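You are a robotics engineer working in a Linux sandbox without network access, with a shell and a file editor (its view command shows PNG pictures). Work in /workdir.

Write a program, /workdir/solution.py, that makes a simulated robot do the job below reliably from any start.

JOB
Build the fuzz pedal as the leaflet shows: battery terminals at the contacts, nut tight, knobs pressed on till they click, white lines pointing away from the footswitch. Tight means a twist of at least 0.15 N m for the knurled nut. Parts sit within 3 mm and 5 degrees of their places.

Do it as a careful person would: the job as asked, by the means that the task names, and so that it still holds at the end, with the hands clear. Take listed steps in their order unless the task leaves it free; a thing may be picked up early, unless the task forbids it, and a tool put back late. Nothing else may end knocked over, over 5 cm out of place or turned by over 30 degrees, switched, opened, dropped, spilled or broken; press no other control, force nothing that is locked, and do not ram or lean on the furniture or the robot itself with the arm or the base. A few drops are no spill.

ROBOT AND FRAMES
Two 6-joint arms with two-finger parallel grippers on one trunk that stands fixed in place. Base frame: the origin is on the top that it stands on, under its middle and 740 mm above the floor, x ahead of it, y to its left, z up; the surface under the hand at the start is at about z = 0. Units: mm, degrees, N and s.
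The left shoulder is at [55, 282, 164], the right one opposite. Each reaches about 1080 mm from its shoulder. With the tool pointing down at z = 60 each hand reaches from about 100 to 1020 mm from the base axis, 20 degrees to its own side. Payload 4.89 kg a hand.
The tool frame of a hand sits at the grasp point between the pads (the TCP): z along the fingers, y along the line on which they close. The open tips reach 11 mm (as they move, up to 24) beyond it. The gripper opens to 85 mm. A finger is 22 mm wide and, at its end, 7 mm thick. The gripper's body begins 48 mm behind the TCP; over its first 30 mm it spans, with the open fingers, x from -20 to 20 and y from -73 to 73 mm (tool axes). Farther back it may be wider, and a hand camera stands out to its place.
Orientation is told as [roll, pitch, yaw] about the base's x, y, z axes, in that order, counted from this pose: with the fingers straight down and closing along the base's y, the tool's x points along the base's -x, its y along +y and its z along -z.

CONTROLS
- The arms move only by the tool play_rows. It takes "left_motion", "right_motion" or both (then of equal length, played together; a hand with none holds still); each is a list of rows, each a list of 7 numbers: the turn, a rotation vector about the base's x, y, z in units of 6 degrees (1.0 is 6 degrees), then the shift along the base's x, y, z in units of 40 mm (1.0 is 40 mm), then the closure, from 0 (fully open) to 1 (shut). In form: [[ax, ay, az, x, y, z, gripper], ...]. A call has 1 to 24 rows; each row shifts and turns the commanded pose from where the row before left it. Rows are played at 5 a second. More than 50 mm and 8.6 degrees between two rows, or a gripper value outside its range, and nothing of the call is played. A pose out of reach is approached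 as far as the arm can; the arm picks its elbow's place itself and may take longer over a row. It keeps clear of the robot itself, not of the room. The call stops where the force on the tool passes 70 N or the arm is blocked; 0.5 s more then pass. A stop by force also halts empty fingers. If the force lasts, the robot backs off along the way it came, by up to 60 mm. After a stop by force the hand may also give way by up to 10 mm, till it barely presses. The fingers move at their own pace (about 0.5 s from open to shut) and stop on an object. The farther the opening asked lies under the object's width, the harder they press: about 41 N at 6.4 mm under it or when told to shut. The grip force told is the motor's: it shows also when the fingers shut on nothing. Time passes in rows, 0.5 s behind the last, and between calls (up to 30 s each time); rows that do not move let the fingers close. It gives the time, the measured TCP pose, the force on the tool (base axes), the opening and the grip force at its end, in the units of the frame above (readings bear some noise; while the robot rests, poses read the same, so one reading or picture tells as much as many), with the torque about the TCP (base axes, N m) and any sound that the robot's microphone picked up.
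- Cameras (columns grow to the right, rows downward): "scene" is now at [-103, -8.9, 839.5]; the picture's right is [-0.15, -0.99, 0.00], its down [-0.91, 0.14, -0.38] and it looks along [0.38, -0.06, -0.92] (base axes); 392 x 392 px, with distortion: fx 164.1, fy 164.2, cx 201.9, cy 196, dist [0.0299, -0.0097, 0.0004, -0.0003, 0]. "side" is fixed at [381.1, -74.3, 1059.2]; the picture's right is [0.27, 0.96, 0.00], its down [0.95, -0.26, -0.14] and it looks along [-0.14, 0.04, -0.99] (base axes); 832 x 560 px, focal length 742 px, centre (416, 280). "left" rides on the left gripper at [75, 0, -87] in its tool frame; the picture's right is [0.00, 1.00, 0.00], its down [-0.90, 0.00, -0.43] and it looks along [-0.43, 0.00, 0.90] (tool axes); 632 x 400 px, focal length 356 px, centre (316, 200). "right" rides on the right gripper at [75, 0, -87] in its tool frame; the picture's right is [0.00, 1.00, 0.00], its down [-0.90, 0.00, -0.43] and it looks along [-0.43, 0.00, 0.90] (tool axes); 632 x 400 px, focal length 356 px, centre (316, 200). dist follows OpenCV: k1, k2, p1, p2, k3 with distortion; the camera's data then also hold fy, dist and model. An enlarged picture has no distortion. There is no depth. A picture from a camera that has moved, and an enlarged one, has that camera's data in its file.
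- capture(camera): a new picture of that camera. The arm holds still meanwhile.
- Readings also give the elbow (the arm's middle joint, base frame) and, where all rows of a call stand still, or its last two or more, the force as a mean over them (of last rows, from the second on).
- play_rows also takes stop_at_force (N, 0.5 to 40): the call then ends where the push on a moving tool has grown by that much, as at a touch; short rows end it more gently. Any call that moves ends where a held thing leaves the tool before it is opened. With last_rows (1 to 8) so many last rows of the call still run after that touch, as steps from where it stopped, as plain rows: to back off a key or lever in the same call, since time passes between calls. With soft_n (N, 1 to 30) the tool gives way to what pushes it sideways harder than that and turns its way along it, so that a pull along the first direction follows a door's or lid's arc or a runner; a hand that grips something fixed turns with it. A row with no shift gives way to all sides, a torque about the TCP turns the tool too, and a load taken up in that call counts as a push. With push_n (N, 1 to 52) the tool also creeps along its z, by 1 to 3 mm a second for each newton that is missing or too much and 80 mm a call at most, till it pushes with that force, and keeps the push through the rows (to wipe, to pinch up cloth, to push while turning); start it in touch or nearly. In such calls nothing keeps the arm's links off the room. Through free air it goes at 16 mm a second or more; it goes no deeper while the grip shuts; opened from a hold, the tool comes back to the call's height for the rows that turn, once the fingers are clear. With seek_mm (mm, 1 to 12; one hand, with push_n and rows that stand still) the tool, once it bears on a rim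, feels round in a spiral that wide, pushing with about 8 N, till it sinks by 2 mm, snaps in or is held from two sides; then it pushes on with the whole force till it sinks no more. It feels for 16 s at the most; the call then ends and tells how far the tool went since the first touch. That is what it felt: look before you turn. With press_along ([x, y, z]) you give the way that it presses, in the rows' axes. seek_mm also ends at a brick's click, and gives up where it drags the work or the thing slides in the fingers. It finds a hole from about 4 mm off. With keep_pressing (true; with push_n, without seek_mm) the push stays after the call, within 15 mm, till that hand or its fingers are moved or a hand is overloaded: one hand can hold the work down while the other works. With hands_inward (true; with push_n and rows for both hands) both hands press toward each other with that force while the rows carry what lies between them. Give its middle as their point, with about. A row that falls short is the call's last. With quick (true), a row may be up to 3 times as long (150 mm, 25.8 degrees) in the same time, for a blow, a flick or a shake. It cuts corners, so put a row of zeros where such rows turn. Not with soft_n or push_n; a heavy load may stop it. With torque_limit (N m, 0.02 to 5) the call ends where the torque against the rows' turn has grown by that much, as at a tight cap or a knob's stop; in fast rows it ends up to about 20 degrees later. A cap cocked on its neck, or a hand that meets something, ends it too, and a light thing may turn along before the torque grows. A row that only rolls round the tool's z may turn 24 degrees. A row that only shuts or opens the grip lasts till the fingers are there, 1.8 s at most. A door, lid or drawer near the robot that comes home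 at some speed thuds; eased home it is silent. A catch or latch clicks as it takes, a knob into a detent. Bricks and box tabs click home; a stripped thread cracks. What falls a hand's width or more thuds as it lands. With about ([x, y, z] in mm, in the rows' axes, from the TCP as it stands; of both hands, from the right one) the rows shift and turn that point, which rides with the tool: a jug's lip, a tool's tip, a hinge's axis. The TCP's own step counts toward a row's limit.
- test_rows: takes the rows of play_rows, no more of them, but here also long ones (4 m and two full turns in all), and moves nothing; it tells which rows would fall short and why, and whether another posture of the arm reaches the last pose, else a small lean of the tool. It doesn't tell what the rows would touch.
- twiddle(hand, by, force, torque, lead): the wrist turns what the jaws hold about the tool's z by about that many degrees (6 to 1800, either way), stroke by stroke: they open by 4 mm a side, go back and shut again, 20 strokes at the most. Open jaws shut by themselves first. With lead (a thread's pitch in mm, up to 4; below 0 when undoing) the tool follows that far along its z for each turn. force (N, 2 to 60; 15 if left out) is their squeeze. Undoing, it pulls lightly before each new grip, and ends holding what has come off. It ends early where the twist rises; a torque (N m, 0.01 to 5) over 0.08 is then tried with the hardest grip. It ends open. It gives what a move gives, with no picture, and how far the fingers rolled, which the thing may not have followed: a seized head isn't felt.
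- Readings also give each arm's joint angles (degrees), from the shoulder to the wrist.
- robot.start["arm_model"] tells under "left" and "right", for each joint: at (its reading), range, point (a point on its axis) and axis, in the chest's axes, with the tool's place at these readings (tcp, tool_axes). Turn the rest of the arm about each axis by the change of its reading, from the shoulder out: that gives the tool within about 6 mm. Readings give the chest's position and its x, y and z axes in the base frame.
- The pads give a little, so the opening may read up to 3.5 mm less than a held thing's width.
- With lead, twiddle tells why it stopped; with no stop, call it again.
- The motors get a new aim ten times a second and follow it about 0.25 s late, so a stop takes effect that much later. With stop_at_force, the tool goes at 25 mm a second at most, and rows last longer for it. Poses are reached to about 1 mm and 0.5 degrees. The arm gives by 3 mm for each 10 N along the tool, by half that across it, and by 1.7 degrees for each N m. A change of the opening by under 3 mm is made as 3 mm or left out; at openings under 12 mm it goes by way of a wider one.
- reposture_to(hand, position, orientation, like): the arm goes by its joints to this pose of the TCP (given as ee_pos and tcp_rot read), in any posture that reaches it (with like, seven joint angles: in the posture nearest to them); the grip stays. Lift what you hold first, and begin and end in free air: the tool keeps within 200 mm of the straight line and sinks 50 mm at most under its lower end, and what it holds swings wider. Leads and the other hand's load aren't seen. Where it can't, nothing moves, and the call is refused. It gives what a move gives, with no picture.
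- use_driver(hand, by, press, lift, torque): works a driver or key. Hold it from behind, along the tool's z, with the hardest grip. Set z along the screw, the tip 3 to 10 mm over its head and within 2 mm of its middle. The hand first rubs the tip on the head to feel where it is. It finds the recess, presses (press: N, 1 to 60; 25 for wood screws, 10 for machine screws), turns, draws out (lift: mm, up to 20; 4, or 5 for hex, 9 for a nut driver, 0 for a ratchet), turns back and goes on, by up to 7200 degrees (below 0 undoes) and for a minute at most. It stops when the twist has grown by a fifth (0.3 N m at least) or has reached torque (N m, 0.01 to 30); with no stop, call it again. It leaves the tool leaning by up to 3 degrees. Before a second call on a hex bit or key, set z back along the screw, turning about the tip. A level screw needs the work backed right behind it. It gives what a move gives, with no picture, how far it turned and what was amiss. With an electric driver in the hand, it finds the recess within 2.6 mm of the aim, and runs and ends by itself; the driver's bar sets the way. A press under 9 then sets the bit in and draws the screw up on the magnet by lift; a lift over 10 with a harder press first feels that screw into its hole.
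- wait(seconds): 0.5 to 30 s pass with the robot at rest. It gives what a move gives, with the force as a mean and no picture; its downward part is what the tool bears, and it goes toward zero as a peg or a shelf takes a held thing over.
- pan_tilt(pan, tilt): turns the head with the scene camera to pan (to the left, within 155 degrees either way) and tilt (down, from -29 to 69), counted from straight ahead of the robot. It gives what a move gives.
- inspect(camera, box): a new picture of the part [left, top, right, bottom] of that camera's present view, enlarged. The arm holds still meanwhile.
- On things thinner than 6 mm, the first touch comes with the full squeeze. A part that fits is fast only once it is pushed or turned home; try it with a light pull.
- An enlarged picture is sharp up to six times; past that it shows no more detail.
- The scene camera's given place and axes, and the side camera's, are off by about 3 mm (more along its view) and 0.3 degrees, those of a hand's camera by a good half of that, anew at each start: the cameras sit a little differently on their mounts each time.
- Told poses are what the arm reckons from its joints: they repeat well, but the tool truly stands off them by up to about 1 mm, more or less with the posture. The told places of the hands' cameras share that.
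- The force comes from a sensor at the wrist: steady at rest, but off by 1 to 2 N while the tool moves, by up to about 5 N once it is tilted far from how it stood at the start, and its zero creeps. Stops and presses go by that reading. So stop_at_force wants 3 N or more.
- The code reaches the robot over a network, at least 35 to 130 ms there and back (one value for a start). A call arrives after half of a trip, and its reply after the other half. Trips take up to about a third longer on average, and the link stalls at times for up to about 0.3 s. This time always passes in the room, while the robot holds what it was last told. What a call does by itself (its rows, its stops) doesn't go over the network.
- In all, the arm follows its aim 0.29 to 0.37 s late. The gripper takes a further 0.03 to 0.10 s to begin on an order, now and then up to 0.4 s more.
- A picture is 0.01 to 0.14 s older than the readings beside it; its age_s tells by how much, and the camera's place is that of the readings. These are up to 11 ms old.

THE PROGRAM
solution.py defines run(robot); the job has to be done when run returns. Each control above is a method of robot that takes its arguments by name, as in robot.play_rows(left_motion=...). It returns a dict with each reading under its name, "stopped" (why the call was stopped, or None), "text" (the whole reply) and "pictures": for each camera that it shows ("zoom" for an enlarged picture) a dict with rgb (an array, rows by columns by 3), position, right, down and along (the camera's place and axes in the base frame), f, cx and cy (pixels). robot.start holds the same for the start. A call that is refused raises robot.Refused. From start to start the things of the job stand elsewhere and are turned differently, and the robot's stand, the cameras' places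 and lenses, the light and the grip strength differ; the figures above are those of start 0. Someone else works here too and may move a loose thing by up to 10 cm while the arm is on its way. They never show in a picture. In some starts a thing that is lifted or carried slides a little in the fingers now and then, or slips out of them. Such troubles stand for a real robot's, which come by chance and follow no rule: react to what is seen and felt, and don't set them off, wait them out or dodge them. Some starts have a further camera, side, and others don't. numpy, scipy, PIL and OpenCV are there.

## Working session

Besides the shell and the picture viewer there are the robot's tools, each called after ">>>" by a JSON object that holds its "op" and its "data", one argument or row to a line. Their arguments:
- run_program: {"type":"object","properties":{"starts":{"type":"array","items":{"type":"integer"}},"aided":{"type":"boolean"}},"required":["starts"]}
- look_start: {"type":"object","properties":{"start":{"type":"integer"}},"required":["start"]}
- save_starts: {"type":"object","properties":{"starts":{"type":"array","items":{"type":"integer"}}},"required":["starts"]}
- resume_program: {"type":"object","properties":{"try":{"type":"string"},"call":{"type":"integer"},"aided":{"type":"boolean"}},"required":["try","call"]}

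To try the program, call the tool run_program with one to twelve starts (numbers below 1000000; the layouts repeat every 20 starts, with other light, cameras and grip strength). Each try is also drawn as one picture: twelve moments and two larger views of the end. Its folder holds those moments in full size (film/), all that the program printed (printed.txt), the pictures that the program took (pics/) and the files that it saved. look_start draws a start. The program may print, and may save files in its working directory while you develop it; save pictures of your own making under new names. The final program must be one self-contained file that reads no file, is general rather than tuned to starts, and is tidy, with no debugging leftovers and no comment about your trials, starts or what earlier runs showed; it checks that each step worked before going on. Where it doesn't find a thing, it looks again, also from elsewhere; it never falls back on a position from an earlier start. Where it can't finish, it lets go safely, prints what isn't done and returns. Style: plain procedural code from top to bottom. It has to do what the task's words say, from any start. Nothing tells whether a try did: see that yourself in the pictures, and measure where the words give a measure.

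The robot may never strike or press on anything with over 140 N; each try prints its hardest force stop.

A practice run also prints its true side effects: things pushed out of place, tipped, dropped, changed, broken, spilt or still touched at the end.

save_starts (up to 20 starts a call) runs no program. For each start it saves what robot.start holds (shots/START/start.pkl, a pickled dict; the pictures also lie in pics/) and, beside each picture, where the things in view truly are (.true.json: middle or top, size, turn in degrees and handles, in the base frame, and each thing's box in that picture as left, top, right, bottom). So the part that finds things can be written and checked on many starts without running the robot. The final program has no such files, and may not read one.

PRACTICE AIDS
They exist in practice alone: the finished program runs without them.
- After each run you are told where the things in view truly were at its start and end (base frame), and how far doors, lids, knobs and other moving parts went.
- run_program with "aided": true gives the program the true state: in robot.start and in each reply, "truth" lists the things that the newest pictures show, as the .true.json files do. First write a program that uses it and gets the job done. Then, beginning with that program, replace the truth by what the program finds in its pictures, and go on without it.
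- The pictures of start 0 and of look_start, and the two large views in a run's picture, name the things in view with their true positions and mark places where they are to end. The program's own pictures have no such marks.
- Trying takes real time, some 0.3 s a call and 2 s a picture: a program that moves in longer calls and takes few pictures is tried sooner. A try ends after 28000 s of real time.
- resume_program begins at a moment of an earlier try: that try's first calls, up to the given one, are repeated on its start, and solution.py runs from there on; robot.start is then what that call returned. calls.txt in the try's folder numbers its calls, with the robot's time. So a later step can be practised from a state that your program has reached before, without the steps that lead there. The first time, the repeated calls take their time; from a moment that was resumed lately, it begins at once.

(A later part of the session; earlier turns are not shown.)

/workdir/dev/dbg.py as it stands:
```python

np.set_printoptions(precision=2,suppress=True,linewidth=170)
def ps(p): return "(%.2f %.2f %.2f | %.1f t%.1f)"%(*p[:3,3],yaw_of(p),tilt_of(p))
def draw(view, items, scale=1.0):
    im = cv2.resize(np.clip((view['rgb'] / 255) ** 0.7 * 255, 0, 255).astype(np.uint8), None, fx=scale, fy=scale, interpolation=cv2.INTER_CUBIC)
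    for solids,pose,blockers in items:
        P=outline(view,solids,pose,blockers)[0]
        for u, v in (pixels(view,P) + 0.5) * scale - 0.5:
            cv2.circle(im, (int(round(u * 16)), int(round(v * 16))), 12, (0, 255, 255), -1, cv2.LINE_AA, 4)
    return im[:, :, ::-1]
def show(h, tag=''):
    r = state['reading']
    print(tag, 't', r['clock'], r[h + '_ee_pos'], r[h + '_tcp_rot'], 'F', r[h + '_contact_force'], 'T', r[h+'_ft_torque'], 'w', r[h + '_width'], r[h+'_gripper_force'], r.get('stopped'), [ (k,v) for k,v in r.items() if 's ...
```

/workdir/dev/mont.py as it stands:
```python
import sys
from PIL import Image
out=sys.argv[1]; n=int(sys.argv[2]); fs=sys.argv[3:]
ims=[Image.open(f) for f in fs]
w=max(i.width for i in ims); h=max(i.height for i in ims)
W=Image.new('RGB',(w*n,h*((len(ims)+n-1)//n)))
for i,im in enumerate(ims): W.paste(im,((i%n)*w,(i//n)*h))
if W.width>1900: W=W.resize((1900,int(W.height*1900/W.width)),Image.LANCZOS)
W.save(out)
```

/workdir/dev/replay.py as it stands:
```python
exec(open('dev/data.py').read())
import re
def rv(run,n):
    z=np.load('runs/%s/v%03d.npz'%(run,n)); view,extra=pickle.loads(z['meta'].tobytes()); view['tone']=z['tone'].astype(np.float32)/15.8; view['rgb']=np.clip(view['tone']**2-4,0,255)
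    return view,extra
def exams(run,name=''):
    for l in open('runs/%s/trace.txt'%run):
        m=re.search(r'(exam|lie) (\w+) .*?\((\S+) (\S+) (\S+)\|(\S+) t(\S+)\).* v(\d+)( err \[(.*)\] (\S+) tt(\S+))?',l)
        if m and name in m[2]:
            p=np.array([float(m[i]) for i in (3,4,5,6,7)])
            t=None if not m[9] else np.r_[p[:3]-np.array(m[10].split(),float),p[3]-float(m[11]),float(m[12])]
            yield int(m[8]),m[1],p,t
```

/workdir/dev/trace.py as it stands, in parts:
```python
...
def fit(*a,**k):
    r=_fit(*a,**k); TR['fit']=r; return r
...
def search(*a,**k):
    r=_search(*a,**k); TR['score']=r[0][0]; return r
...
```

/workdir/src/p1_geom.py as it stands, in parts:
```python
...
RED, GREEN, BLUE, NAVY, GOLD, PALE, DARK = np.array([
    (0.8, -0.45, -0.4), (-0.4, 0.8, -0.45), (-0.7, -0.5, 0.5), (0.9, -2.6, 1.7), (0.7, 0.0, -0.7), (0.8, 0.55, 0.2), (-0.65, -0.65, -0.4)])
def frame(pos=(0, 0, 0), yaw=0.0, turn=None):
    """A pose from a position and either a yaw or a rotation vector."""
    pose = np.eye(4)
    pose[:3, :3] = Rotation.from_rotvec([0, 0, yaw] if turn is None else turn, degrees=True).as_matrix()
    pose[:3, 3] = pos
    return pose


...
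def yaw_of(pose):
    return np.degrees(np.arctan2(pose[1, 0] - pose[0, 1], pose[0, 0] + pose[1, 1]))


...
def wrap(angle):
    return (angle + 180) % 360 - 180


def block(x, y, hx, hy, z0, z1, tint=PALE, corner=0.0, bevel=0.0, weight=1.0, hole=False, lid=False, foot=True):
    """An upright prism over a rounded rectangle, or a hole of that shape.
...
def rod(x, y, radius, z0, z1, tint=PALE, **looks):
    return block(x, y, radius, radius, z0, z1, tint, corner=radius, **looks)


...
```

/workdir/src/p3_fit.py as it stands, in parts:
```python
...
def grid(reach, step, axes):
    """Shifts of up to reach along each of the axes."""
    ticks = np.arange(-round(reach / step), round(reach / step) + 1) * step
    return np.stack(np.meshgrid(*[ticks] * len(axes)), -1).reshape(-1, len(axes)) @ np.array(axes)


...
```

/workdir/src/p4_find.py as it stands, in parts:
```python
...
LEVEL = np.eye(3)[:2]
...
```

View /workdir/start0/pics/000_side.png

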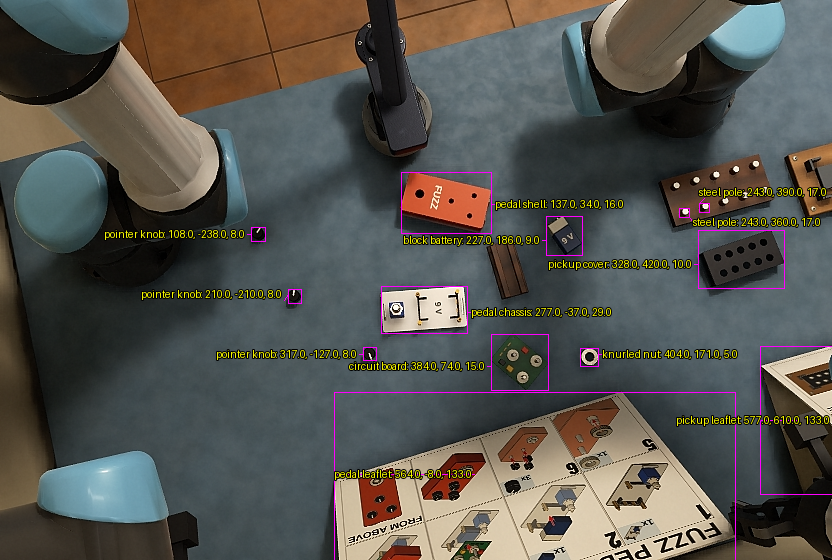

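```bash
cd /workdir && cut -c1-170 runs/023_start0/trace.txt | sed -n 150,215p; cat dev/off.py; cat /tmp/k.py
```

```text
319   exam chassis share 0.68 score 0.54 (277.8 -38.9 -0.7|-10.5 t0.3) moved 0.6 0.2  v083 err [-0.1  0.  -0.7] -0.5 tt0
322   . l 7 stop=4 (270.7 -77.3 74.7|97.5 t0.2) F [0.0, -0.5, 0.0] Tz 0.01 w 17.6 0.1  
324   . l 24 push=32 (270.2 -80.7 71.3|67.8 t0.4) F [-8.8, -6.1, 31.2] Tz 0.28 w 18.5 3.2  
330   exam chassis share 0.69 score 0.49 (278.0 -38.7 -0.7|-10.4 t0.3) moved 0.2 0.1  v084 err [ 0.1  0.2 -0.7] -0.4 tt0
333   . l 7 stop=4 (270.9 -76.8 74.0|97.0 t0.4) F [0.2, -0.6, 0.1] Tz 0.05 w 17.6 0.1  
335   . l 24 push=40 (271.0 -81.9 71.2|67.9 t1.0) F [-9.6, -9.1, 39.9] Tz 0.35 w 18.9 4.4  
339   . l 24 push=48 (270.8 -80.7 71.6|68.0 t0.4) F [-9.2, -2.2, 48.8] Tz 0.45 w 15.6 5.5  
340   . l 1 (271.5 -76.7 71.6|67.1 t0.0) F [0.4, -0.6, -0.2] Tz 0.0 w 17.9 0.1 STOP stopped in row 1 (left hand): the held thing left the tool;  
343   . l 24 push=48 (271.2 -80.8 71.5|68.4 t0.6) F [-10.0, -4.0, 48.2] Tz 0.44 w 15.2 5.5  
344   . l 1 (271.8 -76.9 71.8|67.5 t0.2) F [0.1, -0.4, 0.0] Tz 0.02 w 16.8 0.0 STOP stopped in row 1 (left hand): the held thing left the tool;  
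346  < tighten = True
346  > seen_seated left nut (0.0 -38.0 38.6|0.0 t0.0) t=435
350   exam chassis share 0.88 score 0.83 (278.8 -39.3 -0.8|-10.6 t0.5) moved 1.0 0.4  v085 err [ 0.  -0.3 -0.8] 0.4 tt0
351   exam nut share 0.96 score 0.81 (272.2 -76.5 39.1|-10.6 t0.5) moved 1.2 0.4  v086 err [ 0.3 -0.6  0.6] -40.6 tt0
351  < seen_seated = (0.1 0.1 1.2|0.0 t0.4)
351 > install knob (0.0 8.0 41.3|0.0 t0.0) t=438
351  > pick_up left knob (0.0 0.0 30.2|0.0 t0.0) 17 37 t=438
355   exam knob share 0.88 score 0.89 (316.8 -127.3 -0.1|-84.6 t0.0) moved 2.0 1.7  v087 err [-0.2 -0.3  0.2] -1.6 tt0
357   . l 3 stop=6 (316.3 -126.9 60.3|-84.7 t0.2) F [0.2, -0.6, 0.1] Tz 0.01 w 37.2 0.1  
358   . l 11 stop=6 (316.4 -126.9 30.2|-84.7 t0.3) F [0.2, 0.0, 0.1] Tz 0.02 w 37.2 0.2  
359   exam knob share 0.90 score 0.89 (316.8 -127.4 -0.2|-83.7 t0.0) moved 0.1 0.9  v088 err [-0.2 -0.4  0.1] -0.7 tt0
361   exam knob share 0.97 score 0.91 (316.2 -127.4 -0.2|-85.2 t0.0) moved 0.7 1.5  v089 err [-0.8 -0.4  0. ] -3.2 tt0
362  > put_on left (0.0 8.0 41.3|0.0 t0.0) t=454
365   exam chassis share 0.87 score 0.82 (278.4 -39.5 -0.9|-10.5 t0.6) moved 0.4 0.2  v090 err [-0.3 -0.4 -0.9] 0.5 tt0
366   exam knob share 0.80 score 0.90 (282.6 -39.9 98.9|-9.1 t3.5) moved 7.1 3.5  v091 err [ 4.1 -0.9 -5.9] -1.1 tt0
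369   exam knob share 0.76 score 0.91 (278.9 -31.1 63.5|-8.4 t5.9) moved 1.3 5.8  v092 err [ 3.8 -1.2 -6.3] 0.6 tt3
371   . l 15 stop=4 (272.4 -30.1 83.3|-13.3 t8.5) F [0.0, -0.5, 0.7] Tz 0.03 w 16.8 40.9 STOP stopped in row 9 (left hand): the force on the tool changed  
375   exam chassis share 0.89 score 0.82 (278.5 -39.8 -0.9|-10.6 t0.6) moved 0.3 0.1  v093 err [-0.3 -0.6 -0.9] 0.4 tt0
376   exam knob share 0.83 score 0.91 (286.6 -41.4 98.5|-10.1 t0.1) moved 1.3 0.8  v094 err [ 5.5 -1.4 -6.2] 0.9 tt8
379   exam knob share 0.67 score 0.83 (283.7 -32.6 61.9|-9.8 t5.4) moved 4.2 5.9  v095 err [ 7.9 -1.4 -8.8] 2.2 tt7
381   . l 15 stop=4 (272.2 -29.9 84.0|-14.7 t1.6) F [0.3, -1.0, 0.6] Tz 0.01 w 16.8 40.5 STOP stopped in row 12 (left hand): the force on the tool changed 
385   exam chassis share 0.91 score 0.82 (278.4 -39.6 -0.9|-10.7 t0.7) moved 0.2 0.1  v096 err [-0.3 -0.4 -0.9] 0.3 tt0
386   exam knob share 0.99 score 0.91 (281.0 -40.7 102.9|-12.1 t1.0) moved 9.4 1.6  v097 err [ 1.1 -0.8 -1.8] -0.1 tt1
389   exam knob share 0.70 score 0.92 (285.9 -32.9 58.1|-9.8 t3.4) moved 7.1 3.1  v098 err [ 5.4 -1.9 -7.6] 1.2 tt2
391   . l 15 stop=4 (273.2 -29.6 83.8|-14.0 t5.4) F [0.4, -0.7, 0.5] Tz 0.03 w 16.8 40.8 STOP stopped in row 10 (left hand): the force on the tool changed 
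395   exam chassis share 0.90 score 0.80 (278.5 -39.7 -0.8|-10.6 t0.7) moved 0.1 0.0  v099 err [-0.2 -0.5 -0.8] 0.4 tt0
396   exam knob share 0.66 score 0.91 (284.9 -41.4 98.4|-10.4 t4.1) moved 1.2 3.3  v100 err [ 5.5 -1.4 -7.3] 1.6 tt5
399   exam knob share 0.65 score 0.83 (282.7 -32.1 62.2|-9.3 t5.5) moved 4.2 6.3  v101 err [ 8.  -1.9 -8.6] 2.7 tt8
401   . l 15 stop=4 (271.3 -28.7 84.0|-15.4 t2.3) F [0.0, -0.4, 0.6] Tz 0.02 w 16.8 40.7 STOP stopped in row 12 (left hand): the force on the tool changed 
405   exam chassis share 0.92 score 0.81 (278.6 -39.6 -0.7|-10.6 t0.7) moved 0.2 0.0  v102 err [-0.2 -0.4 -0.7] 0.4 tt0
406   exam knob share 1.00 score 0.91 (281.0 -40.8 101.7|-14.7 t0.7) moved 8.6 4.1  v103 err [ 1.9 -0.8 -3.1] -1.7 tt2
409   exam knob share 0.80 score 0.91 (281.8 -30.0 59.9|-9.2 t7.0) moved 3.6 6.7  v104 err [ 3.8 -1.1 -6.9] -0.2 tt1
411   . l 14 stop=4 (272.5 -29.2 83.5|-12.8 t7.6) F [0.3, -0.3, 0.6] Tz 0.03 w 16.8 41.0 STOP stopped in row 9 (left hand): the force on the tool changed  
415   exam chassis share 0.89 score 0.80 (278.5 -39.8 -0.8|-10.7 t0.7) moved 0.2 0.1  v105 err [-0.2 -0.6 -0.8] 0.3 tt0
416   exam knob share 0.63 score 0.90 (288.5 -41.8 97.0|-10.4 t0.4) moved 3.0 0.8  v106 err [ 6.4 -1.8 -7.8] 0.6 tt7
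419   exam knob share 0.67 score 0.91 (280.2 -32.5 63.7|-10.7 t4.3) moved 0.8 3.7  v107 err [ 6.9 -1.6 -9.1] 0.3 tt6
421   . l 15 stop=4 (269.0 -30.0 82.8|-13.1 t10.3) F [-0.1, -0.3, 0.7] Tz 0.03 w 16.8 40.4 STOP stopped in row 12 (left hand): the force on the tool changed 
422  < put_on = False
422  > put_aside left t=500
422   > put_down left (390.0 -90.0 0.0|-10.7 t0.0) t=500
425    . l 12 stop=4 (378.4 -86.6 35.2|-13.2 t11.0) F [-0.3, -0.3, 0.1] Tz 0.03 w 16.8 41.3  
427  > pick_up left knob (0.0 0.0 30.2|0.0 t0.0) 17 37 t=507
431   exam knob share 0.98 score 0.89 (384.5 -88.1 -2.6|-14.6 t0.1) moved 5.7 3.8  v108 err [ 0.5 -0.1 -2.3] -2.6 tt0
433   . l 3 stop=6 (384.7 -88.3 57.5|-14.6 t0.1) F [0.4, -0.4, 0.3] Tz 0.01 w 36.8 0.1  
434   . l 10 stop=6 (384.7 -88.2 27.5|-14.6 t0.1) F [0.3, -0.4, 0.4] Tz 0.03 w 36.8 0.0  
435   exam knob share 0.96 score 0.90 (385.1 -88.4 -2.5|-16.6 t0.1) moved 0.7 2.0  v109 err [ 1.1 -0.4 -2.2] -4.6 tt0
437   exam knob share 0.97 score 0.90 (385.0 -88.4 -2.4|-15.7 t0.1) moved 0.2 0.9  v110 err [ 1.  -0.4 -2.2] -4.7 tt0
438  > put_on left (0.0 8.0 41.3|0.0 t0.0) t=519
441   exam chassis share 0.91 score 0.82 (278.4 -39.4 -0.8|-10.7 t0.7) moved 0.4 0.1  v111 err [-0.3 -0.2 -0.8] 0.3 tt0
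442   exam knob share 0.90 score 0.92 (280.0 -40.4 102.7|-10.0 t1.7) moved 2.5 1.3  v112 err [ 2.3 -0.3 -4. ] -3.0 tt1
445   exam knob share 1.00 score 0.92 (279.9 -30.9 62.8|-9.0 t3.7) moved 0.6 3.5  v113 err [ 3.4 -0.9 -5. ] -2.0 tt0
447   . l 15 stop=4 (276.9 -30.2 81.3|-11.9 t3.7) F [-0.5, -0.3, 0.6] Tz 0.03 w 16.8 41.1 STOP stopped in row 8 (left hand): the force on the tool changed  
451   exam chassis share 0.90 score 0.82 (278.4 -39.8 -0.7|-10.7 t0.7) moved 0.4 0.0  v114 err [-0.3 -0.6 -0.7] 0.3 tt0
452   exam knob share 0.79 score 0.92 (282.3 -40.4 100.8|-9.6 t4.0) moved 2.1 3.4  v115 err [ 3.9 -1.4 -6. ] -0.6 tt3
455   exam knob share 0.97 score 0.92 (279.1 -31.6 64.6|-9.4 t1.2) moved 2.1 1.9  v116 err [ 3.  -0.5 -4.2] 0.6 tt7
457   . l 14 stop=4 (276.1 -31.1 81.3|-13.9 t5.2) F [0.0, -0.7, 0.7] Tz 0.04 w 16.8 41.1 STOP stopped in row 8 (left hand): the force on the tool changed  
import pickle,sys,glob,json
for f in sorted(glob.glob('src/p[1-3]*.py'))+['dev/dbg.py']: exec(open(f).read())
exec(open('dev/replay.py').read())
K=SHAPES['knob']; run='023_start0'
for n,kind,p,t in exams(run,'knob'):
    if t is None or t[4]>0 or norm(t[:2]-p[:2])>12 or t[2]>1: continue
    v,e=rv(run,n); v['own']=v['own'][:1]
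    P=frame((*p[:2],-0.4),t[3]); P=search([v],K,[P],grid(4,.5,LEVEL),1)[0][1]
    A,s=fit([v],K,P,(5,5,.01,.01,.01,8),(),(2,1.4,1,.7,.7,.7))
    B,s2=fit([v],K[:1],A,(5,5,.01,.01,.01,.01),(),(1,.7,.7,.7))
    C,s3=fit([v],K[1:],A,(1,1,.01,.01,.01,8),(),(.7,.5,.4,.3))
    ray=(v['camera'][:3,3]-A[:3,3]); d=ray[:2]/norm(ray[:2]); dc=(C-B)[:2,3]
    pts,ac,w,_=outline(v,K[:1],B); off,st=edge_offsets(v,pts,ac,.7); sd=ac[:,:2]@d
    print(n,'yaw err both %.1f line %.1f'%(wrap(yaw_of(A)-t[3]),wrap(yaw_of(C)-t[3])),'line-body: toward cam %.2f (tan %.2f) along line %.2f'%(dc@d,norm(ray[:2])/ray[2],dc@A[:2,1]),'line.ray %.1f'%(A[:2,1]@d),'offs near %.2f far %.2f side %.2f'%tuple(np.median(off[m]) if m.any() else 9 for m in (sd>.5,sd<-.5,abs(sd)<.2)),'%.2f'%s3)
```

```bash
cd /workdir && cat > /tmp/k2.py <<'EOF'
exec(open('dev/replay.py').read())
run='023_start0'
V=[]
for n,kind,p,t in exams(run,'knob'):
    if t is None or t[4]>0 or norm(t[:2]-p[:2])>12 or t[2]>1: continue
    v,e=rv(run,n); v['own']=v['own'][:1]; V.append((n,v,p,t))
print(len(V))
for r,top,bev,lz,lw,ll in [(8.5,16.2,1,16.4,.95,3.8),(8.38,16.3,1,16.7,.95,3.8),(8.38,16.5,1,16.8,.95,3.8),(8.38,16.2,1,16.7,.9,3.7),(8.4,16.4,1.5,16.7,.9,3.7),(8.35,16.4,.5,16.7,.9,3.7)]:
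    K=[rod(0,0,r,0,top,DARK,bevel=bev),block(0,3.8,lw,ll,lz-.3,lz,lid=True,foot=False,weight=3)]
    E=[]
    for n,v,p,t in V:
        P=frame((*p[:2],-0.4),t[3]); P=search([v],K,[P],grid(4,.5,LEVEL),1)[0][1]
        A,s=fit([v],K,P,(5,5,.01,.01,.01,8),(),(2,1.4,1,.7,.7,.7))
        C,s3=fit([v],K[1:],A,(1,1,.01,.01,.01,8),(),(.7,.5,.4,.3))
        F,s4=fit([v],K,A,(50,50,50,.01,.01,8),(),(1,.7,.7,.7,.7))
        E.append([wrap(yaw_of(A)-t[3]),wrap(yaw_of(C)-t[3]),F[2,3]+.4,s,s3,*(A[:2,3]-t[:2])])
    E=np.array(E); print((r,top,bev,lz,lw,ll),'mean',E.mean(0).round(2),'sd',E.std(0).round(2))
EOF
python3 /tmp/k2.py
```

```text
26
(8.5, 16.2, 1, 16.4, 0.95, 3.8) mean [-0.32 -0.18 -3.24  0.94  1.   -0.38 -0.78] sd [1.66 0.65 1.56 0.05 0.01 0.46 0.75]
(8.38, 16.3, 1, 16.7, 0.95, 3.8) mean [-0.22 -0.11 -0.25  0.97  1.   -0.4  -0.73] sd [1.3  0.49 0.83 0.01 0.01 0.44 0.78]
(8.38, 16.5, 1, 16.8, 0.95, 3.8) mean [-0.14 -0.08 -0.94  0.97  1.   -0.4  -0.72] sd [1.13 0.46 0.85 0.01 0.01 0.44 0.79]
(8.38, 16.2, 1, 16.7, 0.9, 3.7) mean [-0.23 -0.21  0.24  0.97  0.99 -0.41 -0.73] sd [1.32 0.98 1.09 0.02 0.03 0.44 0.78]
(8.4, 16.4, 1.5, 16.7, 0.9, 3.7) mean [-0.37 -0.28  1.53  0.98  0.99 -0.41 -0.72] sd [1.6  1.11 1.37 0.01 0.03 0.44 0.79]
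(8.35, 16.4, 0.5, 16.7, 0.9, 3.7) mean [ 0.08 -0.03 -2.08  0.94  0.99 -0.39 -0.76] sd [0.92 0.75 1.6  0.05 0.03 0.45 0.77]
```

```bash
cd /workdir && cat > /tmp/k3.py <<'EOF'
exec(open('dev/replay.py').read())
run='023_start0'
V=[]
for n,kind,p,t in exams(run,'nut'):
    if t is None or t[4]>1 or norm(t[:2]-p[:2])>12 or t[2]>1: continue
    v,e=rv(run,n); v['own']=v['own'][:1]; V.append((n,v,p,t))
print([v[0] for v in V])
for r,top,h in [(11.65,9.2,6.7),(11.55,9.2,6.7),(11.45,9.2,6.7),(11.55,9.0,6.6),(11.55,9.0,6.8)]:
    K=[rod(0, 0, r, 0, top, lid=True, foot=False),rod(0, 0, h, top-.5, top, DARK, hole=True, lid=True, foot=False)]
    E=[]
    for n,v,p,t in V:
        P=frame((*p[:2],-0.4),t[3]); P=search([v],K,[P],grid(4,.5,LEVEL),1)[0][1]
        A,s=fit([v],K,P,(5,5,.01,.01,.01,8),(),(2,1.4,1,.7,.7,.7))
        F,s4=fit([v],K,A,(50,50,50,.01,.01,8),(),(1,.7,.7,.7,.7))
        E.append([F[2,3]+.4,s,*(A[:2,3]-t[:2])])
    E=np.array(E); print((r,top,h),'mean',E.mean(0).round(2),'sd',E.std(0).round(2),E[:,0].round(1))
EOF
python3 /tmp/k3.py; python3 dev/mont.py /tmp/m.png 3 runs/023_start0/v0{46,49,50,79,86,92}.jpg
```

```text
[5, 45, 46, 47, 66, 67, 68]
(11.65, 9.2, 6.7) mean [-0.74  0.94 -0.37 -0.32] sd [0.73 0.03 0.31 0.63] [-1.3 -0.1 -1.2 -1.   0.6 -0.6 -1.6]
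(11.55, 9.2, 6.7) mean [ 0.41  0.9  -0.3  -0.33] sd [1.17 0.03 0.31 0.6 ] [ 1.9  1.1 -0.4 -0.4  2.1 -0.4 -1. ]
(11.45, 9.2, 6.7) mean [ 1.61  0.85 -0.27 -0.38] sd [1.86 0.09 0.31 0.58] [ 5.   2.   0.4  0.4  3.6  0.2 -0.3]
(11.55, 9.0, 6.6) mean [ 0.88  0.93 -0.24 -0.37] sd [1.16 0.05 0.35 0.6 ] [ 2.7  1.3 -0.1 -0.1  2.3  0.5 -0.5]
(11.55, 9.0, 6.8) mean [ 0.29  0.86 -0.21 -0.4 ] sd [1.13 0.05 0.36 0.55] [ 1.4  0.6 -0.4 -0.3  2.3 -0.6 -1.1]
```

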